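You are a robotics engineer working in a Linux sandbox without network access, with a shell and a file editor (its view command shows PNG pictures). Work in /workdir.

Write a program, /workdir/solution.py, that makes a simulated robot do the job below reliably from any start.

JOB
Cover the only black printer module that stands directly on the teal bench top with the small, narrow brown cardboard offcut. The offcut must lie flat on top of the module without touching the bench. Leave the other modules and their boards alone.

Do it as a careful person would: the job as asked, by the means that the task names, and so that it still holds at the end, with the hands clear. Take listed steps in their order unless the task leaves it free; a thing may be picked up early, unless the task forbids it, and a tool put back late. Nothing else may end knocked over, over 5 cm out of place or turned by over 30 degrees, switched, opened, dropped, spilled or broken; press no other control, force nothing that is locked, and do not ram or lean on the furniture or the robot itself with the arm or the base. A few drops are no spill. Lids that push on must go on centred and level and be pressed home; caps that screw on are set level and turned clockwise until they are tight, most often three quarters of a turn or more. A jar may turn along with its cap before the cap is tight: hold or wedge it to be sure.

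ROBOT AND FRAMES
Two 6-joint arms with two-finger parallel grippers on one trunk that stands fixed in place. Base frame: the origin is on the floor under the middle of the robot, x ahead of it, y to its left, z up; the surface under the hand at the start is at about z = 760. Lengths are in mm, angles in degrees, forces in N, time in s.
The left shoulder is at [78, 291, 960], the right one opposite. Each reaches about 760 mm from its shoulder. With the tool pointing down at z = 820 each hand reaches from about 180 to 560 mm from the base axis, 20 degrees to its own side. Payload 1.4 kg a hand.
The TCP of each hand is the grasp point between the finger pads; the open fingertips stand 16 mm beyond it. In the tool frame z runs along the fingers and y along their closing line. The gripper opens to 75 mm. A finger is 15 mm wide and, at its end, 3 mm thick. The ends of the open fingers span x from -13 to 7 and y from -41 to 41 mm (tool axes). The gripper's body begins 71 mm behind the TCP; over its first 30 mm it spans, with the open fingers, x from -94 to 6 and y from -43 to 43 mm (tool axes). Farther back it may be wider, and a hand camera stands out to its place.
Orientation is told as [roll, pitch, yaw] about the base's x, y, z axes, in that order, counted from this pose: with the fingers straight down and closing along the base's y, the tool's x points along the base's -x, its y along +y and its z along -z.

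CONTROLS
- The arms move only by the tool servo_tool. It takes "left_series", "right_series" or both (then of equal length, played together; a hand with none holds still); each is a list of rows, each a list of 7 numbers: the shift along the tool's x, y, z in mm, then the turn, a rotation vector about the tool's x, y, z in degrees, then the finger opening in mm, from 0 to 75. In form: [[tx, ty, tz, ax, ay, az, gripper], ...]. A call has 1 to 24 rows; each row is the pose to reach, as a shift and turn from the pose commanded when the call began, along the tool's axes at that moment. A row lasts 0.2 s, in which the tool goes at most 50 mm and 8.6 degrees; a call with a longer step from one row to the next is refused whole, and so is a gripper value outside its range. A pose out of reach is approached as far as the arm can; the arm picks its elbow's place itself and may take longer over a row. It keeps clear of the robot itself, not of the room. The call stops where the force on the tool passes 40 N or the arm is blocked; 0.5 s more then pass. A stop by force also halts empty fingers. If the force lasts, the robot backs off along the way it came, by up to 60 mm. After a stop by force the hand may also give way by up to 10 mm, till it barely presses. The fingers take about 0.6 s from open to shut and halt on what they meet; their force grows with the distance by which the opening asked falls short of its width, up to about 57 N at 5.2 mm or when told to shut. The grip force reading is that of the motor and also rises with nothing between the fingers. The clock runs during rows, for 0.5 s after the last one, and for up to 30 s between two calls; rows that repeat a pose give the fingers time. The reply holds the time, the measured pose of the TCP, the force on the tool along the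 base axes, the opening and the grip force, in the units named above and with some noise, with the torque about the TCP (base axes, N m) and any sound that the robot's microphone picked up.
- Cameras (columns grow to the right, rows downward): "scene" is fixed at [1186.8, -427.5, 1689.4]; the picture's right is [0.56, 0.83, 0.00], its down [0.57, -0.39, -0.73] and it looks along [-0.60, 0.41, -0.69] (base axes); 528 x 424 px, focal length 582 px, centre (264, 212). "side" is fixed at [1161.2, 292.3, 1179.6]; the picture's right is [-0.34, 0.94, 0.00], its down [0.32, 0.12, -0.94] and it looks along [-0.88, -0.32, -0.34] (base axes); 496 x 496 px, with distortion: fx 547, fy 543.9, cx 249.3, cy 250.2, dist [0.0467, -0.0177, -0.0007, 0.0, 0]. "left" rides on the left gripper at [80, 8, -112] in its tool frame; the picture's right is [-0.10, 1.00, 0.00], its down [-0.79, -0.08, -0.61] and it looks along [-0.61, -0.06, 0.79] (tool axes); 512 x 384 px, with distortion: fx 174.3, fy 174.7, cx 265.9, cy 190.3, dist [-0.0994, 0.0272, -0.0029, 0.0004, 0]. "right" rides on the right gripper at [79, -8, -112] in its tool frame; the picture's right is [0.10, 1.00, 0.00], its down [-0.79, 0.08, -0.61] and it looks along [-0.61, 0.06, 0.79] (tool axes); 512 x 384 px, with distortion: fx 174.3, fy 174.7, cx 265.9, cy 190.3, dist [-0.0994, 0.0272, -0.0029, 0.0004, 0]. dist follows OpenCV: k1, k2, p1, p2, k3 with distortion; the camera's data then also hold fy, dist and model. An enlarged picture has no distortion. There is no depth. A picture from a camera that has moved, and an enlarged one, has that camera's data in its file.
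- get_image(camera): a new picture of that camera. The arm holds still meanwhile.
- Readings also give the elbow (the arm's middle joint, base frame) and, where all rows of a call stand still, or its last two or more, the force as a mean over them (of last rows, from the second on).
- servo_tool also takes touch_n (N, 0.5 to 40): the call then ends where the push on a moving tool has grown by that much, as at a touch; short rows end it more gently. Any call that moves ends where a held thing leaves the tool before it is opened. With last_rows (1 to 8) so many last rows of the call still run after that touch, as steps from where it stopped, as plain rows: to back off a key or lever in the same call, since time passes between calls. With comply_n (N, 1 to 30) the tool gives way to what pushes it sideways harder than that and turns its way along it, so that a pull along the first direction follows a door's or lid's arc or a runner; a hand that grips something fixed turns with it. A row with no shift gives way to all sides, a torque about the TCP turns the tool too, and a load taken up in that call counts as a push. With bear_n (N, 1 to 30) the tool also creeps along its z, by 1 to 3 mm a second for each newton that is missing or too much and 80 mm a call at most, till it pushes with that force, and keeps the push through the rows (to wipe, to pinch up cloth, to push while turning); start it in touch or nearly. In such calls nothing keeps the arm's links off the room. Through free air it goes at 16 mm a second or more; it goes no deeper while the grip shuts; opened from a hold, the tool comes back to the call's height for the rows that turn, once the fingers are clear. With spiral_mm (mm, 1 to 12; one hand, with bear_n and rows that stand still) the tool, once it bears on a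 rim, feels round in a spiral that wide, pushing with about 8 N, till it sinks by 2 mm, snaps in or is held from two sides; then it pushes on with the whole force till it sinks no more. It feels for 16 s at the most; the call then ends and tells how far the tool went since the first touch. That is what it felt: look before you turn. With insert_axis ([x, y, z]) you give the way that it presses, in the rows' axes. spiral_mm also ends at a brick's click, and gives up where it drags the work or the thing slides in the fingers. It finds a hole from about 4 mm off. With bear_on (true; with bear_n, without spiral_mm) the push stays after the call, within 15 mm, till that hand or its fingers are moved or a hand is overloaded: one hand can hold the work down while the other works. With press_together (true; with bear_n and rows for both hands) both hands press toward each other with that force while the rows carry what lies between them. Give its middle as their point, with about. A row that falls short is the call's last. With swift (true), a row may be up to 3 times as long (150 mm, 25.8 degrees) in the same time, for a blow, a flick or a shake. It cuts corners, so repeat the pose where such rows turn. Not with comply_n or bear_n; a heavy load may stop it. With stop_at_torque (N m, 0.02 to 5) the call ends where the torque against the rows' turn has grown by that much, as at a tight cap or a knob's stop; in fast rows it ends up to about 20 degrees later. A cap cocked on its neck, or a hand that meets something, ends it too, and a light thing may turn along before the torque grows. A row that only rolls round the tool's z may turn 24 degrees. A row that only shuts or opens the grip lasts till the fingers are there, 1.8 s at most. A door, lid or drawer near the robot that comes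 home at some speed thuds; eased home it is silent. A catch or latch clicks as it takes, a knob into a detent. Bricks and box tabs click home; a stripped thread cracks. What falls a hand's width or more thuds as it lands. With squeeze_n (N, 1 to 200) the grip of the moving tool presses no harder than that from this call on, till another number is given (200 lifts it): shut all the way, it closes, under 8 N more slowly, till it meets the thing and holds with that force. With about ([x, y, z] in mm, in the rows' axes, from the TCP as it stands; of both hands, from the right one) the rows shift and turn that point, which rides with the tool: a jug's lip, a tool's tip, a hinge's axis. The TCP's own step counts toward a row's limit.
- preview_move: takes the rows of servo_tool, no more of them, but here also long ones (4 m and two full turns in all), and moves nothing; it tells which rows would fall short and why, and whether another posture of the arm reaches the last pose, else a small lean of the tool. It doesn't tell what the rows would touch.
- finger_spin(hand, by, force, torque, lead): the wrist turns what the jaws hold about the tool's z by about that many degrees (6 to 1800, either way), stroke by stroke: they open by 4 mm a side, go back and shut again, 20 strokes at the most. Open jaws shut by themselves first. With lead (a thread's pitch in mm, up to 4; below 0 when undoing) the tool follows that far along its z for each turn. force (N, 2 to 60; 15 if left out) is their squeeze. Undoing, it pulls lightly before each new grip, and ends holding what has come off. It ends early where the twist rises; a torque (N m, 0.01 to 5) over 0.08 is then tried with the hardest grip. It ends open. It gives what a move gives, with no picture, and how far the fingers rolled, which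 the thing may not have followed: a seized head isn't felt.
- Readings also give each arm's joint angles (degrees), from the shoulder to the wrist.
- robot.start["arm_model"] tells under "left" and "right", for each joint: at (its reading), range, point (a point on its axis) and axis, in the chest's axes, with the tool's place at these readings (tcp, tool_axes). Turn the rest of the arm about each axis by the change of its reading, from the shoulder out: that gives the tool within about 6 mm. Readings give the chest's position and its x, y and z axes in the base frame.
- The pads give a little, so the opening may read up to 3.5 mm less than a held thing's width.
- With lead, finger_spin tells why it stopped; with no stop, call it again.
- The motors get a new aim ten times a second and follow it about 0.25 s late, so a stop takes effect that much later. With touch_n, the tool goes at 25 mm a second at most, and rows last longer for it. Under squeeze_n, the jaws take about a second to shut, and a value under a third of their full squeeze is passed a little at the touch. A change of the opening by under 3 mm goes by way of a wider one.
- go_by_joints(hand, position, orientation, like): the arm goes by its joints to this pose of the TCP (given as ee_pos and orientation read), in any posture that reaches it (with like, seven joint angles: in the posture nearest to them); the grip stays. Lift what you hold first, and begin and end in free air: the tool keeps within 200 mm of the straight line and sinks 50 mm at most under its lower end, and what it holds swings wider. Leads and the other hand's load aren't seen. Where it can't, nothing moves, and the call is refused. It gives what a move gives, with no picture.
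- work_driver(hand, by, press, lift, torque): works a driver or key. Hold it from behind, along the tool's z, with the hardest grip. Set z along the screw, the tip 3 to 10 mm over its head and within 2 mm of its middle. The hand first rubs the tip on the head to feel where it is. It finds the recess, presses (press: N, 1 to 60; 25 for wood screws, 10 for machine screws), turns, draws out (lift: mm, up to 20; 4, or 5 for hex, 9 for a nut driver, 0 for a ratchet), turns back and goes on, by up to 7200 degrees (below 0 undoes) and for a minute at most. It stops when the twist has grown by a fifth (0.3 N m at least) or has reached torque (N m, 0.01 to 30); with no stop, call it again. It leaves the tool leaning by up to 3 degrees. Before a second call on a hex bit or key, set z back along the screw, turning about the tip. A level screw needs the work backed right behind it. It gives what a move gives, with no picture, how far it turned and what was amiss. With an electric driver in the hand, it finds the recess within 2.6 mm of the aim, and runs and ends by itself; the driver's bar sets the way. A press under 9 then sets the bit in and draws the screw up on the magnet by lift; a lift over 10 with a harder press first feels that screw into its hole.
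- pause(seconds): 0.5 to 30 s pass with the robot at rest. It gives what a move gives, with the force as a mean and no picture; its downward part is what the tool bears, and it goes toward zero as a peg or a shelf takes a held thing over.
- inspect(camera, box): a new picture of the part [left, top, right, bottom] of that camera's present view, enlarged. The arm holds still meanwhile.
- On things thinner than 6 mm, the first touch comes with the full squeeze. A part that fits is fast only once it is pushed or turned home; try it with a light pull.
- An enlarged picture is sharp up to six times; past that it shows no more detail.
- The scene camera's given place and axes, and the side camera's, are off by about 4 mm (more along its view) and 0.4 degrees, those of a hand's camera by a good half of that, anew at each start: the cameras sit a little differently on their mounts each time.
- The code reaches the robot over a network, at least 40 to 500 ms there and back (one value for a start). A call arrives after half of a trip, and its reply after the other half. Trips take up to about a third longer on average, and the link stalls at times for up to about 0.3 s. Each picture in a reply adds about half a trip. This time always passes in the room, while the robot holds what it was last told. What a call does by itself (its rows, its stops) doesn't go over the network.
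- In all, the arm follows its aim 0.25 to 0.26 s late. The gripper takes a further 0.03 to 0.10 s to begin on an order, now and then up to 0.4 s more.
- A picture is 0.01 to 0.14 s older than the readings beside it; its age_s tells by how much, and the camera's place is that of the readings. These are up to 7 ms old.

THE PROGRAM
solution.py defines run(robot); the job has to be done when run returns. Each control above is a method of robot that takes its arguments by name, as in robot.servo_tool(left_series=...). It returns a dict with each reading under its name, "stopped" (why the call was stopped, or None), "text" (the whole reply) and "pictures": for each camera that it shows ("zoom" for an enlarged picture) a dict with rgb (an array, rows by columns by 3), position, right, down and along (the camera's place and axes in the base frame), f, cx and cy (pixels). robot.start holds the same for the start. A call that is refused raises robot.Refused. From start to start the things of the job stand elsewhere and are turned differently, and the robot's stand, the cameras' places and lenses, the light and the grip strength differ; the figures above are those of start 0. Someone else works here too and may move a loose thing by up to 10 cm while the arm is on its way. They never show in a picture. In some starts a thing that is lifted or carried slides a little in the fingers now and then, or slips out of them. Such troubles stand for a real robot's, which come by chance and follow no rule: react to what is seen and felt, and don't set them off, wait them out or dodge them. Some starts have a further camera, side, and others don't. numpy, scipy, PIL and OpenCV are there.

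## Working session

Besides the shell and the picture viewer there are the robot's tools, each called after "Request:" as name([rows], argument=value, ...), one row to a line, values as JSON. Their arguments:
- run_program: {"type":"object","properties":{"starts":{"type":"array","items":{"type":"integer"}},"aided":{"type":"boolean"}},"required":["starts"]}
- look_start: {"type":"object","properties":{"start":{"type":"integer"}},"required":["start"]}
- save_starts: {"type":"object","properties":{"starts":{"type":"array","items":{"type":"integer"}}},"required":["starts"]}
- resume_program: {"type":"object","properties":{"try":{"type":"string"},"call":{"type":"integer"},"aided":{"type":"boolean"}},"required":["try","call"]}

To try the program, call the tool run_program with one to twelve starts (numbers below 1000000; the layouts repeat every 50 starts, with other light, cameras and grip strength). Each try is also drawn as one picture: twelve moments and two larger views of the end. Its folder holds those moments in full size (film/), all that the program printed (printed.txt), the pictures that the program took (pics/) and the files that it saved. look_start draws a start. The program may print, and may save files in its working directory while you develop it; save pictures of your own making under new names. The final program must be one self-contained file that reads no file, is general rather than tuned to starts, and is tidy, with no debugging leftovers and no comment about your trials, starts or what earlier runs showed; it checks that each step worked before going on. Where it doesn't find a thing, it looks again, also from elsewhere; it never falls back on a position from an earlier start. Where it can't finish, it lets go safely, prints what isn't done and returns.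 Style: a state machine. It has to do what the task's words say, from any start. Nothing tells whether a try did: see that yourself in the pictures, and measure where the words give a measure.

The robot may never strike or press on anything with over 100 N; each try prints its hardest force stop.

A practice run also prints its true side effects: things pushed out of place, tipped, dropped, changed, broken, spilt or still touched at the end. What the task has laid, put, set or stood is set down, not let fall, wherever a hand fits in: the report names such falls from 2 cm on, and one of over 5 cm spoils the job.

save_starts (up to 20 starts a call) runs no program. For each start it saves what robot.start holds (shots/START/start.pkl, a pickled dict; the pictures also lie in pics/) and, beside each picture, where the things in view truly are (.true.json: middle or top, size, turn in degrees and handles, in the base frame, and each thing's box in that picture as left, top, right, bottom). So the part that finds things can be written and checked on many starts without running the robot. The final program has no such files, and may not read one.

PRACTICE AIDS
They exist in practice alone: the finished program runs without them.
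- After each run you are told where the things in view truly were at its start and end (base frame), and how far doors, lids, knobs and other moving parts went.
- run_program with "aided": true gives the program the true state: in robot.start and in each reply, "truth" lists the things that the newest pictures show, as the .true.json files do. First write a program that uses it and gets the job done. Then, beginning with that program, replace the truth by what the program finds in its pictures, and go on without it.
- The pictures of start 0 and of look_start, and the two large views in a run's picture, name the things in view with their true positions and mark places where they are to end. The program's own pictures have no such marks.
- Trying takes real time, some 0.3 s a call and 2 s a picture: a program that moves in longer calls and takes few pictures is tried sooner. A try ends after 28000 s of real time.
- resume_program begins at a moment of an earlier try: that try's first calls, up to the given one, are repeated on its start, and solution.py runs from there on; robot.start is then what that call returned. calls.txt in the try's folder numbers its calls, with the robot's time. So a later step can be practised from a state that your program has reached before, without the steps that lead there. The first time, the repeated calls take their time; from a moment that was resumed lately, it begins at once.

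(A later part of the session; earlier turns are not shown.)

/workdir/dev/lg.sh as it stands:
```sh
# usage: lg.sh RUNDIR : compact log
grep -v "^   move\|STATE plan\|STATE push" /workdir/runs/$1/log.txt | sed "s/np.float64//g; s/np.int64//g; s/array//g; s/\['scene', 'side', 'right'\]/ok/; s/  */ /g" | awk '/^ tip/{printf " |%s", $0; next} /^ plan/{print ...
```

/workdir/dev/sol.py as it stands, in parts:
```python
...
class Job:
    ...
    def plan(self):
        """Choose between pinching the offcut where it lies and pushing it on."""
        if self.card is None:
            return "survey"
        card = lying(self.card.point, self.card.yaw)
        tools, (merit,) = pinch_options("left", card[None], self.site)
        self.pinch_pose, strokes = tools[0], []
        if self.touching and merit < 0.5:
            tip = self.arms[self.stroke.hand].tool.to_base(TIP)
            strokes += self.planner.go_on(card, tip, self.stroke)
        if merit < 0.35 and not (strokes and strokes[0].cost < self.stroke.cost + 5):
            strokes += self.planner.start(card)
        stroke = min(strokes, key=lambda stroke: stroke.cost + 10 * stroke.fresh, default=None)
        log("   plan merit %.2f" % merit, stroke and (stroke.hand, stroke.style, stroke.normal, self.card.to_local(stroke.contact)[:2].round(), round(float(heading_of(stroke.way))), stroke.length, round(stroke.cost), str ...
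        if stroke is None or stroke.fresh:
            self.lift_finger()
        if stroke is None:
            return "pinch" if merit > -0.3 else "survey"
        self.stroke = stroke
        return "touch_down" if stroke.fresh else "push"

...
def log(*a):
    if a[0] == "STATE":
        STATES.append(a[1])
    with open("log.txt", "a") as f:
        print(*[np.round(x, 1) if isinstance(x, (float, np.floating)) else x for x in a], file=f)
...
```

Request:
run_program(starts=[25,26,27,28,29,50,51,52,54,58,64,70], aided=true)

```text
start 25: the program ran to its end; ended at 262 s after 317 calls; force stops 0; side effects: card offcut on the floor; card offcut was dropped, not set down; picture: runs/018_start25/film.png
truly, at the start (base frame, mm): cardboard offcut middle [448.0, 63.0, 761.0], turned -25.0 degrees; printer module middle [542.0, -275.0, 776.0], turned -75.0 degrees; small module board middle [552.0, -273.0, 761.0], turned -75.0 degrees; screwdriver cord middle [332.0, -527.0, 766.0]
truly, at the end (base frame, mm): printer module middle [542.0, -275.0, 776.0], turned -75.0 degrees; screwdriver cord middle [332.0, -527.0, 766.0]; small module board middle [552.0, -273.0, 761.0], turned -75.0 degrees
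Not done: the offcut does not cover the module (the step 'survey' keeps going wrong).
ST..T.......T.....T....PSSSSSSSSS

start 26: the program ran to its end; ended at 106 s after 130 calls; force stops 0; side effects: none; picture: runs/018_start26/film.png
truly, at the start (base frame, mm): cardboard offcut middle [548.0, 166.0, 761.0], turned 156.0 degrees; printer module middle [645.0, -203.0, 776.0], turned -75.0 degrees; small module board middle [655.0, -200.0, 761.0], turned -75.0 degrees; screwdriver cord middle [402.0, -456.0, 766.0]
truly, at the end (base frame, mm): cardboard offcut middle [629.0, -206.0, 793.0], turned 121.0 degrees; printer module middle [645.0, -203.0, 776.0], turned -75.0 degrees; screwdriver cord middle [402.0, -456.0, 766.0]; supply switch middle [219.0, -584.0, 819.0], turned to 11.0 degrees (shut -11.0, open 11.0); screwdriver speed dial middle [242.0, -624.0, 824.0], turned to 50.0 degrees (shut -50.0, open 50.0)
truly, parts that move: supply switch turns from -11 (shut) to 11 (open) degrees: 11 at the start, 11 to 11 on the way, 11 at the end; screwdriver speed dial turns from -50 (shut) to 50 (open) degrees: 50 at the start, 50 to 50 on the way, 50 at the end; start lever turns from 0 (shut) to 5 (open) degrees: -0 at the start, -0 to -0 on the way, -0 at the end
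The offcut lies flat on the module.
STTT......PCLV

start 27: the program ran to its end; ended at 121 s after 131 calls; force stops 0; side effects: none; picture: runs/018_start27/film.png
truly, at the start (base frame, mm): cardboard offcut middle [528.0, 139.0, 761.0], turned 90.0 degrees; printer module middle [602.0, -141.0, 776.0], turned -161.0 degrees; screwdriver cord middle [367.0, -491.0, 766.0]
truly, at the end (base frame, mm): cardboard offcut middle [599.0, -128.0, 793.0], turned 78.0 degrees; printer module middle [602.0, -141.0, 776.0], turned -161.0 degrees; screwdriver cord middle [367.0, -491.0, 766.0]
The offcut lies flat on the module.
ST...T..PCLV

start 28: the program ran to its end; ended at 171 s after 138 calls; force stops 0; side effects: none; picture: runs/018_start28/film.png
truly, at the start (base frame, mm): cardboard offcut middle [493.0, 107.0, 761.0], turned -84.0 degrees; printer module middle [716.0, -39.0, 776.0], turned -96.0 degrees
truly, at the end (base frame, mm): cardboard offcut middle [704.0, -38.0, 793.0], turned -75.0 degrees; printer module middle [716.0, -39.0, 776.0], turned -96.0 degrees; screwdriver cord middle [402.0, -456.0, 766.0]; supply switch middle [219.0, -584.0, 819.0], turned to 11.0 degrees (shut -11.0, open 11.0); screwdriver speed dial middle [242.0, -624.0, 824.0], turned to 50.0 degrees (shut -50.0, open 50.0)
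truly, parts that move: supply switch turns from -11 (shut) to 11 (open) degrees: 11 at the start, 11 to 11 on the way, 11 at the end; screwdriver speed dial turns from -50 (shut) to 50 (open) degrees: 50 at the start, 50 to 50 on the way, 50 at the end
The offcut lies flat on the module.
ST.....T..PCLV

start 29: the program ran to its end; ended at 226 s after 227 calls; force stops 0; side effects: none; picture: runs/018_start29/film.png
truly, at the start (base frame, mm): cardboard offcut middle [424.0, 135.0, 761.0], turned 68.0 degrees; printer module middle [623.0, 32.0, 776.0], turned -52.0 degrees; small module board middle [631.0, 39.0, 761.0], turned -52.0 degrees; screwdriver cord middle [367.0, -420.0, 766.0]
truly, at the end (base frame, mm): cardboard offcut middle [504.0, 269.0, 761.0], turned 77.0 degrees; printer module middle [623.0, 32.0, 776.0], turned -52.0 degrees; screwdriver cord middle [367.0, -420.0, 766.0]; supply switch middle [184.0, -548.0, 819.0], turned to 11.0 degrees (shut -11.0, open 11.0); screwdriver speed dial middle [207.0, -588.0, 824.0], turned to 50.0 degrees (shut -50.0, open 50.0)
truly, parts that move: supply switch turns from -11 (shut) to 11 (open) degrees: 11 at the start, 11 to 11 on the way, 11 at the end; screwdriver speed dial turns from -50 (shut) to 50 (open) degrees: 50 at the start, 50 to 50 on the way, 50 at the end
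Not done: the offcut does not cover the module (the step 'survey' keeps going wrong).
ST..........SSSSSSSSS

start 50: the program ran to its end; ended at 136 s after 140 calls; force stops 0; side effects: none; picture: runs/018_start50/film.png
truly, at the start (base frame, mm): cardboard offcut middle [470.0, 135.0, 761.0], turned -15.0 degrees; printer module middle [593.0, -142.0, 776.0], turned 162.0 degrees; screwdriver cord middle [332.0, -456.0, 766.0]
truly, at the end (base frame, mm): cardboard offcut middle [598.0, -131.0, 793.0], turned -67.0 degrees; printer module middle [593.0, -142.0, 776.0], turned 162.0 degrees; screwdriver cord middle [332.0, -456.0, 766.0]; supply switch middle [148.0, -584.0, 819.0], turned to 11.0 degrees (shut -11.0, open 11.0)
truly, parts that move: supply switch turns from -11 (shut) to 11 (open) degrees: 11 at the start, 11 to 11 on the way, 11 at the end; screwdriver bit turns from 0 (shut) to 360 (open) degrees: 0 at the start, 0 to 0 on the way, 0 at the end
The offcut lies flat on the module.
ST.....T.PCLV

start 51: the program ran to its end; ended at 127 s after 130 calls; force stops 0; side effects: none; picture: runs/018_start51/film.png
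truly, at the start (base frame, mm): cardboard offcut middle [620.0, 172.0, 761.0], turned 110.0 degrees; printer module middle [581.0, -198.0, 776.0], turned -82.0 degrees; small module board middle [592.0, -197.0, 761.0], turned -82.0 degrees; screwdriver cord middle [402.0, -456.0, 766.0]
truly, at the end (base frame, mm): cardboard offcut middle [568.0, -198.0, 793.0], turned 88.0 degrees; printer module middle [581.0, -198.0, 776.0], turned -82.0 degrees; screwdriver cord middle [402.0, -456.0, 766.0]; supply switch middle [219.0, -584.0, 819.0], turned to 11.0 degrees (shut -11.0, open 11.0); screwdriver speed dial middle [242.0, -624.0, 824.0], turned to 50.0 degrees (shut -50.0, open 50.0)
truly, parts that move: supply switch turns from -11 (shut) to 11 (open) degrees: 11 at the start, 11 to 11 on the way, 11 at the end; screwdriver speed dial turns from -50 (shut) to 50 (open) degrees: 50 at the start, 50 to 50 on the way, 50 at the end; screwdriver bit turns from 0 (shut) to 360 (open) degrees: 0 at the start, 0 to 0 on the way, 0 at the end
The offcut lies flat on the module.
STT....PCLV

start 52: the program ran to its end; ended at 151 s after 150 calls; force stops 0; side effects: none; picture: runs/018_start52/film.png
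truly, at the start (base frame, mm): cardboard offcut middle [409.0, 1.0, 761.0], turned 110.0 degrees; printer module middle [472.0, -221.0, 776.0], turned -89.0 degrees; small module board middle [483.0, -221.0, 761.0], turned -89.0 degrees; screwdriver cord middle [332.0, -527.0, 766.0]
truly, at the end (base frame, mm): cardboard offcut middle [460.0, -223.0, 793.0], turned 63.0 degrees; printer module middle [472.0, -221.0, 776.0], turned -89.0 degrees; small module board middle [483.0, -221.0, 761.0], turned -89.0 degrees; screwdriver cord middle [332.0, -527.0, 766.0]
The offcut lies flat on the module.
ST.........T.PCLV

start 54: the program ran to its end; ended at 165 s after 161 calls; force stops 0; side effects: none; picture: runs/018_start54/film.png
truly, at the start (base frame, mm): cardboard offcut middle [387.0, 54.0, 761.0], turned 31.0 degrees; printer module middle [692.0, -132.0, 776.0], turned -98.0 degrees; screwdriver cord middle [367.0, -491.0, 766.0]
truly, at the end (base frame, mm): cardboard offcut middle [678.0, -129.0, 793.0], turned -30.0 degrees; printer module middle [692.0, -132.0, 776.0], turned -98.0 degrees; screwdriver cord middle [367.0, -491.0, 766.0]
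truly, parts that move: screwdriver bit turns from 0 (shut) to 360 (open) degrees: 0 at the start, 0 to 0 on the way, 0 at the end
The offcut lies flat on the module.
ST.........T...PCLV

start 58: the program ran to its end; ended at 205 s after 179 calls; force stops 0; side effects: none; picture: runs/018_start58/film.png
truly, at the start (base frame, mm): cardboard offcut middle [405.0, 82.0, 761.0], turned -132.0 degrees; printer module middle [450.0, -179.0, 776.0], turned 45.0 degrees; small module board middle [442.0, -172.0, 761.0], turned 45.0 degrees; screwdriver cord middle [367.0, -491.0, 766.0]
truly, at the end (base frame, mm): cardboard offcut middle [451.0, -191.0, 793.0], turned 126.0 degrees; printer module middle [450.0, -179.0, 776.0], turned 45.0 degrees; small module board middle [442.0, -172.0, 761.0], turned 45.0 degrees; screwdriver cord middle [367.0, -491.0, 766.0]
The offcut lies flat on the module.
ST......T....T..PCLV

start 64: the program ran to its end; ended at 112 s after 154 calls; force stops 0; side effects: none; picture: runs/018_start64/film.png
truly, at the start (base frame, mm): cardboard offcut middle [376.0, 107.0, 761.0], turned -152.0 degrees; printer module middle [578.0, -51.0, 776.0], turned 142.0 degrees; small module board middle [571.0, -59.0, 761.0], turned 142.0 degrees; screwdriver cord middle [332.0, -456.0, 766.0]
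truly, at the end (base frame, mm): cardboard offcut middle [588.0, -40.0, 793.0], turned 130.0 degrees; printer module middle [578.0, -51.0, 776.0], turned 142.0 degrees; screwdriver cord middle [332.0, -456.0, 766.0]; supply switch middle [148.0, -584.0, 819.0], turned to 11.0 degrees (shut -11.0, open 11.0)
truly, parts that move: supply switch turns from -11 (shut) to 11 (open) degrees: 11 at the start, 11 to 11 on the way, 11 at the end
The offcut lies flat on the module.
ST........T...PCLV

start 70: the program ran to its end; ended at 161 s after 207 calls; force stops 0; side effects: none; picture: runs/018_start70/film.png
truly, at the start (base frame, mm): cardboard offcut middle [526.0, 181.0, 761.0], turned -117.0 degrees; printer module middle [534.0, -187.0, 776.0], turned -94.0 degrees; small module board middle [544.0, -188.0, 761.0], turned -94.0 degrees; screwdriver cord middle [367.0, -491.0, 766.0]
truly, at the end (base frame, mm): cardboard offcut middle [633.0, 310.0, 761.0], turned -105.0 degrees; printer module middle [534.0, -187.0, 776.0], turned -94.0 degrees; screwdriver cord middle [367.0, -491.0, 766.0]
Not done: the offcut does not cover the module (the step 'survey' keeps going wrong).
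ST.....SSSSSSSSS
```

```bash
cd /workdir/dev; cp sol.py bak/v018.py; for s in 25 29 70; do sh lg.sh 018_start$s 260 | sed 's/ plan merit/m/; s/\[.scene., .side.\]/scsi/; s/\[.scene., .right.\]/scri/' | grep -v "register\|module" | awk '/STATE survey/{n++} n<3' | cut -c1-185; done
```

```text
STATE survey
 card [451.9 60.7] None err [ 3.9 -2.3 0.5] -0.4 0 ['scene', 'side', 'right']
STATE touch_down
 card [451. 59.8] (359, 91, 20) err [ 3. -3.2 0.5] -0.4 0 ok
 card [450.7 59.3] (359, 91, 20) err [ 2.7 -3.7 0.5] -0.4 0 ok
 down [1. 1.1 4. ]
 card [457.2 77.6] (376, 82, 23) err [ 2.2 -3.4 0.5] -0.3 0 scsi | tip [-28.1 71.9 3.8] |m -0.57 (([ 0, 20, 0]), (-90), ([-28., 62.]), 65, (80.0), 139, False)
 card [470.9 131.8] (424, 54, 34) err [ 2.9 -4.2 0.5] 0.2 0 scsi | tip [-28.1 70.8 2.8] |m -0.55 (([ 30, 30, -40]), (-90), ([50., 62.]), 49, (250.0), 127, True)
STATE touch_down
 card [471. 137.] (428, 51, 36) err [ 2. -5. 0.5] -0.3 0 ok
 card [470.9 136.9] (428, 51, 36) err [ 1.9 -5.1 0.5] -0.4 0 scsi
 down [-1.1 -0.8 9.3]
 card [487.3 159.6] (456, 46, 33) err [ 2.3 -5.4 0.5] 0.2 0 scsi | tip [36.4 69.3 8.2] |m -0.68 (([ 30, 30, -40]), (-90), ([36., 62.]), 43, (40.0), 126, False)
 card [503.9 186.5] (487, 39, 30) err [ 1.9 -5.5 0.5] 0.0 0 scsi | tip [18. 68.1 7.2] |m -0.30 (([ 30, 30, -40]), (-90), ([18., 63.]), 43, (40.0), 118, False)
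 card [520.5 216.9] (520, 30, 29) err [ 1.5 -7.1 0.5] 0.0 0 scsi | tip [ 5.5 67.5 7.2] |m -0.22 (([ 30, 30, -40]), (-90), ([ 5., 62.]), 43, (10.0), 138, False)
 card [521.2 219.4] (522, 29, 29) err [-0.8 -9.6 0.5] -0.1 0 scsi | tip [ 4.1 67.4 6.9] |m -0.27 (([ 30, 30, -40]), (-90), ([ 4., 63.]), 43, (10.0), 138, False)
 card [525.7 228.6] (532, 25, 29) err [ 0.7 -6.4 0.5] 0.4 0 scsi | tip [ 1.2 66.5 6.9] |m -0.32 (([ 30, 30, -40]), (-90), ([ 1., 62.]), 37, (40.0), 145, False)
 card [539.6 252.9] (559, 18, 33) err [ 0.6 -8.1 0.5] -0.2 0 scsi | tip [-6.8 66.7 5.9] |m -0.15 (([ 30, 30, -40]), (-90), ([-7., 62.]), 43, (10.0), 151, False)
 card [547.8 280.8] (585, 4, 42) err [ 0.8 -8.2 0.5] -0.3 0 scsi | tip [-16.7 67.8 7.6] |m 0.08 (([30, 20, 0]), (90), ([-100., -62.]), -93, (120.0), 169, True)
STATE touch_down
 card [547.5 282.4] (585, 3, 42) err [ 1.5 -7.6 0.5] 0.7 0 ok
 card [547.6 282.4] (585, 3, 42) err [ 1.6 -7.6 0.5] 0.7 0 ok
 down [1.3 1.7 1.6]
 card [539.2 266.9] (569, 8, 26) err [ 1.2 -8.1 0.5] -0.1 0 scri | tip [-100.8 -74.7 0.5] |m 0.12 (([30, 20, 0]), (90), ([-101., -62.]), -87, (30.0), 121, False)
 card [530.2 255.7] (554, 9, 12) err [ 1.2 -8.3 0.5] 0.7 0 scri | tip [-101.3 -74. -0.2] |m 0.12 (([30, 20, 0]), (90), ([-101., -62.]), -93, (10.0), 123, False)
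 card [528.9 253.3] (552, 10, 8) err [ 1.9 -8.7 0.5] -0.3 0 ok | tip [-104. -74.3 0.1] |m -0.10 (([30, 20, 0]), (90), ([-104., -62.]), -99, (10.0), 125, False)
 card [527.3 251.4] (549, 10, 4) err [ 1.3 -8.6 0.5] 0.2 0 scri | tip [-110.2 -73.3 0.7] |m 0.16 (([30, 20, 0]), (90), ([-110., -62.]), -111, (40.0), 124, False)
 card [519.5 245.9] (540, 9, -9) err [ 1.5 -9.1 0.5] 0.7 0 ok | tip [-117.1 -71.8 1. ] |m -0.44 (([ 30, 30, -40]), (-90), ([-50., 62.]), 36, (100.0), 108, True)
STATE touch_down
 card [518.7 245.9] (539, 8, -11) err [ 1.7 -9.1 0.5] -0.4 0 ok
 card [518.6 245.9] (539, 8, -11) err [ 1.6 -9.1 0.5] -0.4 0 scsi
 down [-1. -0.5 8.5]
 card [519.1 246.4] (540, 8, -11) err [ 2.1 -8.6 0.5] -0.4 0 scsi | tip [-52.6 68. 8.1] |m -0.41 (([ 30, 30, -40]), (-90), ([-53., 62.]), 36, (40.0), 69, False)
 card [531.7 274.8] (569, -3, 2) err [-0.3 -7.2 0.5] -1.3 3 scsi | tip [-55.8 66.3 7.9] |m 0.39 (([ 30, 30, -40]), (-90), ([-56., 62.]), 36, (70.0), 57, False)
 card [540. 300.7] (593, -15, 25) err [ 1. -7.3 0.5] -0.8 2 scsi | tip [-58. 66.6 7.6] |m -0.09 (([ 30, 30, -40]), (-90), ([-58., 62.]), 42, (10.0), 60, False)
 card [549.6 314.2] (610, -18, 42) err [ 1.6 -9.8 0.5] -1.4 0 scsi | tip [-62.9 67.6 8.3] |m 0.10 None
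STATE pinch
 card None None None err None None 180 scsi
STATE survey
 card [1034. 276.9] (923, 353, -90) err [465. -15.1 760.5] -61.5 180 ['side', 'right']

STATE survey
 card [425.1 133.2] None err [ 1.1 -1.8 0.5] -0.4 0 ['scene', 'side', 'right']
STATE touch_down
 card [424.7 133.1] (394, 69, -67) err [ 0.7 -1.9 0.5] -0.5 0 ok
 card [424.4 133.2] (394, 69, -67) err [ 0.4 -1.8 0.5] -0.5 0 ok
 down [ 1. -1.3 3.7]
 card [442.2 154.7] (422, 66, -67) err [ 0.2 -2.3 0.5] 0.1 0 ok | tip [-135.3 29.3 1.1] |m -0.82 (([15, 30, 0]), (0), ([-130., 29.]), 38, (170.0), 185, False)
 card [466.1 188.2] (463, 60, -66) err [ 0.1 -2.8 0.5] -0.1 0 scsi | tip [-133.7 15.9 0.7] |m -0.93 (([15, 30, 0]), (0), ([-130., 16.]), 38, (90.0), 214, False)
 card [483.8 218.5] (496, 51, -64) err [-0.2 -3.5 0.5] -0.1 0 scsi | tip [-132.2 5.6 -0.1] |m -0.85 (([15, 30, 0]), (0), ([-130., 6.]), 44, (10.0), 257, False)
 card [485.8 222.9] (501, 49, -64) err [ 0.8 -3.1 0.5] 0.2 0 scsi | tip [-131.2 3.8 0.1] |m -0.85 (([15, 30, 0]), (0), ([-130., 4.]), 32, (10.0), 258, False)
 card [490.5 232.9] (511, 45, -63) err [ 0.5 -3.1 0.5] 0.0 0 scsi | tip [-131.6 1.4 -0.7] |m -0.86 (([15, 30, 0]), (0), ([-130., 1.]), 26, (20.0), 215, False)
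 card [494.2 240.9] (520, 42, -62) err [ 0.2 -3.1 0.5] -0.0 0 scsi | tip [-130.4 -1.2 -1.2] |m -0.85 (([15, 30, 0]), (0), ([-130., -1.]), 32, (10.0), 243, False)
 card [495.5 244.2] (523, 41, -62) err [ 0.5 -2.8 0.5] 0.3 0 scsi | tip [-129.8 -3.5 -1. ] |m -0.86 (([15, 30, 0]), (0), ([-130., -3.]), 26, (10.0), 214, False)
 card [500. 254.] (533, 37, -60) err [ 1. -3. 0.5] -0.2 0 scsi | tip [-129.7 -7.2 -0.9] |m -0.83 (([15, 30, 0]), (0), ([-130., -7.]), 32, (10.0), 213, False)
 card [501.6 257.9] (537, 36, -60) err [ 0.6 -3.1 0.5] -0.5 0 scsi | tip [-129.7 -8.1 -1.1] |m -0.81 (([15, 30, 0]), (0), ([-130., -8.]), 32, (10.0), 198, False)
 card [505.2 265.6] (545, 33, -58) err [ 1.2 -3.4 0.5] 0.1 0 scsi | tip [-128.9 -11.2 -1.4] |m -0.76 None
STATE survey
 card [505. 265.7] (545, 32, -58) err [ 1. -3.3 0.5] 0.0 0 ['scene', 'side', 'right']

STATE survey
 card [527.6 183.6] None err [1.6 2.6 0.5] -0.4 0 ['scene', 'side', 'right']
STATE touch_down
 card [527.7 183.3] (502, 61, -72) err [1.7 2.3 0.5] -0.4 0 ok
 card [527.7 183.3] (502, 61, -72) err [1.7 2.3 0.5] -0.5 0 ok
 down [ 1.4 -0.6 0.1]
 card [551.2 203.5] (533, 63, -70) err [ 0.2 1.5 -0.5] -0.4 0 scsi | tip [-140.1 24.2 -2.9] |m -0.89 (([ 30, 30, -40]), (0), ([-130., 24.]), 39, (130.0), 162, False)
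 card [583.7 239.3] (581, 61, -66) err [0.7 1.3 0.5] -0.4 0 scsi | tip [-137.9 17.1 -2.6] |m -0.80 (([ 30, 30, -40]), (0), ([-130., 17.]), 39, (70.0), 149, False)
 card [606.2 268.9] (618, 56, -63) err [ 1.2 0.9 -0.5] -0.3 0 scsi | tip [-134.9 13.7 -2.7] |m -0.72 (([ 30, 30, -40]), (0), ([-130., 14.]), 45, (40.0), 140, False)
 card [626.9 299.8] (655, 49, -60) err [ 0.9 0.8 -0.5] -0.2 0 ok | tip [-133.4 12.4 -3.1] |m -0.50 (([ 30, 30, -40]), (0), ([-130., 12.]), 33, (10.0), 150, False)
 card [633.6 310.2] (667, 47, -60) err [ 0.6 0.2 -0.5] -0.5 0 scsi | tip [-132.8 10.8 -3.1] |m -0.49 None
STATE survey
 card [633.8 310.7] (667, 46, -60) err [0.8 0.7 0.5] 0.3 0 ['scene', 'side', 'right']
```

```bash
cd /workdir/dev; cat > fitpush.py <<'E'
import glob,re,numpy as np
from scipy.optimize import least_squares
num=lambda s:[float(x) for x in re.findall(r'-?\d+\.?\d*(?:e-?\d+)?',s.replace('float64','').replace('int64',''))]
D=[]
for f in sorted(glob.glob('/workdir/runs/01[5-9]_*/log.txt')+glob.glob('/workdir/runs/02*/log.txt')):
    prev=None; card=None; plan=None
    for l in open(f):
        if l.startswith('STATE touch') or l.startswith('STATE survey'): prev=None
        if l.startswith('   card [') and '(' in l:
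            v=num(l.split('err')[0]); card=(v[0],v[1],v[6]+135,v[5],v[4])
        if l.startswith('   plan merit') and 'left' in l: plan=num(l)
        if l.startswith('   tip ['):
            t=np.array(num(l)); cur=(card,t)
            if prev is not None and plan is not None: D.append((f.split('/')[3],prev,cur,plan))
            prev=cur
R=lambda a:np.array([[np.cos(np.radians(a)),-np.sin(np.radians(a))],[np.sin(np.radians(a)),np.cos(np.radians(a))]])
rows=[]
for name,(c0,t0),(c1,t1),plan in D:
    dy=(c1[2]-c0[2]+90)%180-90
    nrm=plan[4]; way=plan[7]
    y0=c0[2]
    if np.cos(np.radians(way-y0-nrm))<0: y0+=180
    p0=np.array(c0[:2]); p1=np.array(c1[:2])
    w0=p0+R(y0)@t0[:2]; w1=p1+R(y0+dy)@t1[:2]
    Rn=R(y0+nrm).T   # frame: x along the normal
    lever=R(nrm).T@t0[:2]; lever[0]=-(130 if nrm%180==0 else 62.5)
    u=Rn@(w1-w0); v=Rn@(p1-p0); gapchange=(R(nrm).T@(t1-t0)[:2])[0]
    if np.hypot(*v)>20 and c1[3]>15: rows.append([*lever,*u,*v,dy,c0[3],gapchange,(way-y0-nrm+180)%360-180,*plan[1:4],t1[2]])
A=np.array(rows); np.save('pushdata.npy',A); print(len(A))
def sim(A,c,phi,n=10):
    tip=A[:,:2].copy(); u=A[:,2:4].copy(); u[:,0]-=A[:,8]; u/=n; p=np.zeros((len(A),2)); y=np.zeros(len(A))
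    for _ in range(n):
        r=tip-p; q=np.column_stack([-r[:,1],r[:,0]])
        f=u-q*((q*u).sum(1)/(c*c+(q*q).sum(1)))[:,None]
        a=np.clip(np.arctan2(f[:,1],f[:,0])-y,-np.radians(phi),np.radians(phi))+y
        f=np.column_stack([np.cos(a),np.sin(a)]); nn=np.column_stack([np.cos(y),np.sin(y)])
        w=(q*f).sum(1)/c/c; k=(u*nn).sum(1)/((f+q*w[:,None])*nn).sum(1)
        p=p+k[:,None]*f; y=y+k*w; tip=tip+u
    return np.column_stack([p,np.degrees(y)])
if __name__=='__main__':
  np.set_printoptions(precision=1,suppress=True,linewidth=200)
  for name,m in (('all',A[:,0]<0),('end',A[:,0]<-100),('side',A[:,0]>-100),('near edge',A[:,7]<90),('inner',A[:,7]>=90)):
    B=A[m]; res=lambda x:((sim(B,*x)-B[:,4:7])*[1,1,2]).ravel()
    r=least_squares(res,[120,15],loss='soft_l1',f_scale=2); e=sim(B,*r.x)-B[:,4:7]
    print(name,len(B),r.x,'rms',e.std(0),'mean',e.mean(0),'old',(sim(B,120,60)-B[:,4:7]).std(0))
  ang=np.degrees(np.arctan2(A[:,5],A[:,4]))-A[:,6]/2; sk=np.degrees(np.arctan2(A[:,3],A[:,2]))-A[:,6]/2
  import matplotlib; matplotlib.use('Agg'); import matplotlib.pyplot as P
  f,ax=P.subplots(1,3,figsize=(16,5)); ax[0].scatter(sk,ang,c=A[:,0]); ax[0].grid(); ax[0].set_xlabel('tip skew'); ax[0].set_ylabel('drift')
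  ax[1].scatter(sim(A,120,14)[:,2],A[:,6],c=A[:,7]); ax[1].grid(); ax[2].scatter(A[:,9]-A[:,6]/2,sk,c=A[:,11]); ax[2].grid(); f.savefig('m.png',dpi=80)
E
python3 fitpush.py
```

```text
164
all 164 [102.8   7.5] rms [0.9 2.9 1.7] mean [-0.   1.1 -0.3] old [1.2 6.4 2.5]
end 87 [122.3   6.7] rms [0.5 3.2 1.1] mean [ 0.   1.1 -0.5] old [0.8 4.7 2.2]
side 77 [97.3  8.8] rms [1.  2.7 1.5] mean [ 0.   1.2 -0.1] old [1.2 7.5 2.6]
near edge 71 [101.9   7.1] rms [0.8 3.  1.7] mean [ 0.   1.3 -0.5] old [1.1 6.5 2.4]
inner 93 [103.2   7.7] rms [0.9 2.8 1.7] mean [-0.   1.  -0.1] old [1.2 6.  2.6]Traceback (most recent call last):
  File "/workdir/dev/fitpush.py", line 47, in <module>
    import matplotlib; matplotlib.use('Agg'); import matplotlib.pyplot as P
    ^^^^^^^^^^^^^^^^^
ModuleNotFoundError: No module named 'matplotlib'
```

```bash
cd /workdir/dev; sed -i '/import matplotlib/,$d' fitpush.py; cat >> fitpush.py <<'E'
  for lo in range(-50,50,10):
    m=(sk>=lo)&(sk<lo+10)
    if m.sum(): print('skew',lo,m.sum(),'drift',ang[m].mean().round(1),ang[m].std().round(1),'cmd skew',(A[m,9]-A[m,6]/2).mean().round(1), 'u',np.hypot(A[m,2],A[m,3]).mean().round())
  for e,nm in ((A[:,0]<-100,'end'),(A[:,0]>-100,'side')):
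   for lo in range(-110,110,20):
    m=(A[:,1]>=lo)&(A[:,1]<lo+20)&e
    if m.sum(): print(nm,'lever',lo,m.sum(),'deg/100mm',(100*A[m,6]/A[m,4]).mean().round(1),(100*A[m,6]/A[m,4]).std().round(1),'model',(100*sim(A[m],103,8)[:,2]/sim(A[m],103,8)[:,0]).mean().round(1))
  print('gap change',A[:,8].mean(),A[:,8].std())
E
python3 fitpush.py | tail -32
```

```text
164
all 164 [102.8   7.5] rms [0.9 2.9 1.7] mean [-0.   1.1 -0.3] old [1.2 6.4 2.5]
end 87 [122.3   6.7] rms [0.5 3.2 1.1] mean [ 0.   1.1 -0.5] old [0.8 4.7 2.2]
side 77 [97.3  8.8] rms [1.  2.7 1.5] mean [ 0.   1.2 -0.1] old [1.2 7.5 2.6]
near edge 71 [101.9   7.1] rms [0.8 3.  1.7] mean [ 0.   1.3 -0.5] old [1.1 6.5 2.4]
inner 93 [103.2   7.7] rms [0.9 2.8 1.7] mean [-0.   1.  -0.1] old [1.2 6.  2.6]
skew -40 12 drift -13.2 3.7 cmd skew -32.8 u 47.0
skew -30 11 drift -6.1 7.6 cmd skew -24.6 u 46.0
skew -20 15 drift -6.6 7.3 cmd skew -16.4 u 43.0
skew -10 15 drift -4.5 7.8 cmd skew -5.5 u 49.0
skew 0 17 drift -1.0 4.8 cmd skew 6.3 u 48.0
skew 10 27 drift 2.2 5.1 cmd skew 15.5 u 47.0
skew 20 43 drift 5.5 5.3 cmd skew 24.4 u 47.0
skew 30 19 drift 7.1 5.1 cmd skew 35.2 u 47.0
skew 40 5 drift 5.8 3.0 cmd skew 38.0 u 43.0
end lever -50 8 deg/100mm 10.1 6.7 model 13.9
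end lever -30 19 deg/100mm 7.3 6.8 model 7.5
end lever -10 22 deg/100mm -1.3 5.4 model -3.6
end lever 10 32 deg/100mm -5.5 8.2 model -8.9
end lever 30 6 deg/100mm -17.9 5.5 model -26.5
side lever -70 2 deg/100mm 19.3 0.4 model 18.0
side lever -50 5 deg/100mm 14.3 4.1 model 11.3
side lever -30 11 deg/100mm 5.7 5.7 model 4.0
side lever -10 15 deg/100mm -5.7 8.9 model -4.0
side lever 10 16 deg/100mm -13.9 7.6 model -10.4
side lever 30 17 deg/100mm -24.3 6.6 model -22.0
side lever 50 9 deg/100mm -27.2 6.4 model -30.6
side lever 70 2 deg/100mm -39.8 1.1 model -40.2
gap change 0.7597560975609756 1.6773134555939389
```

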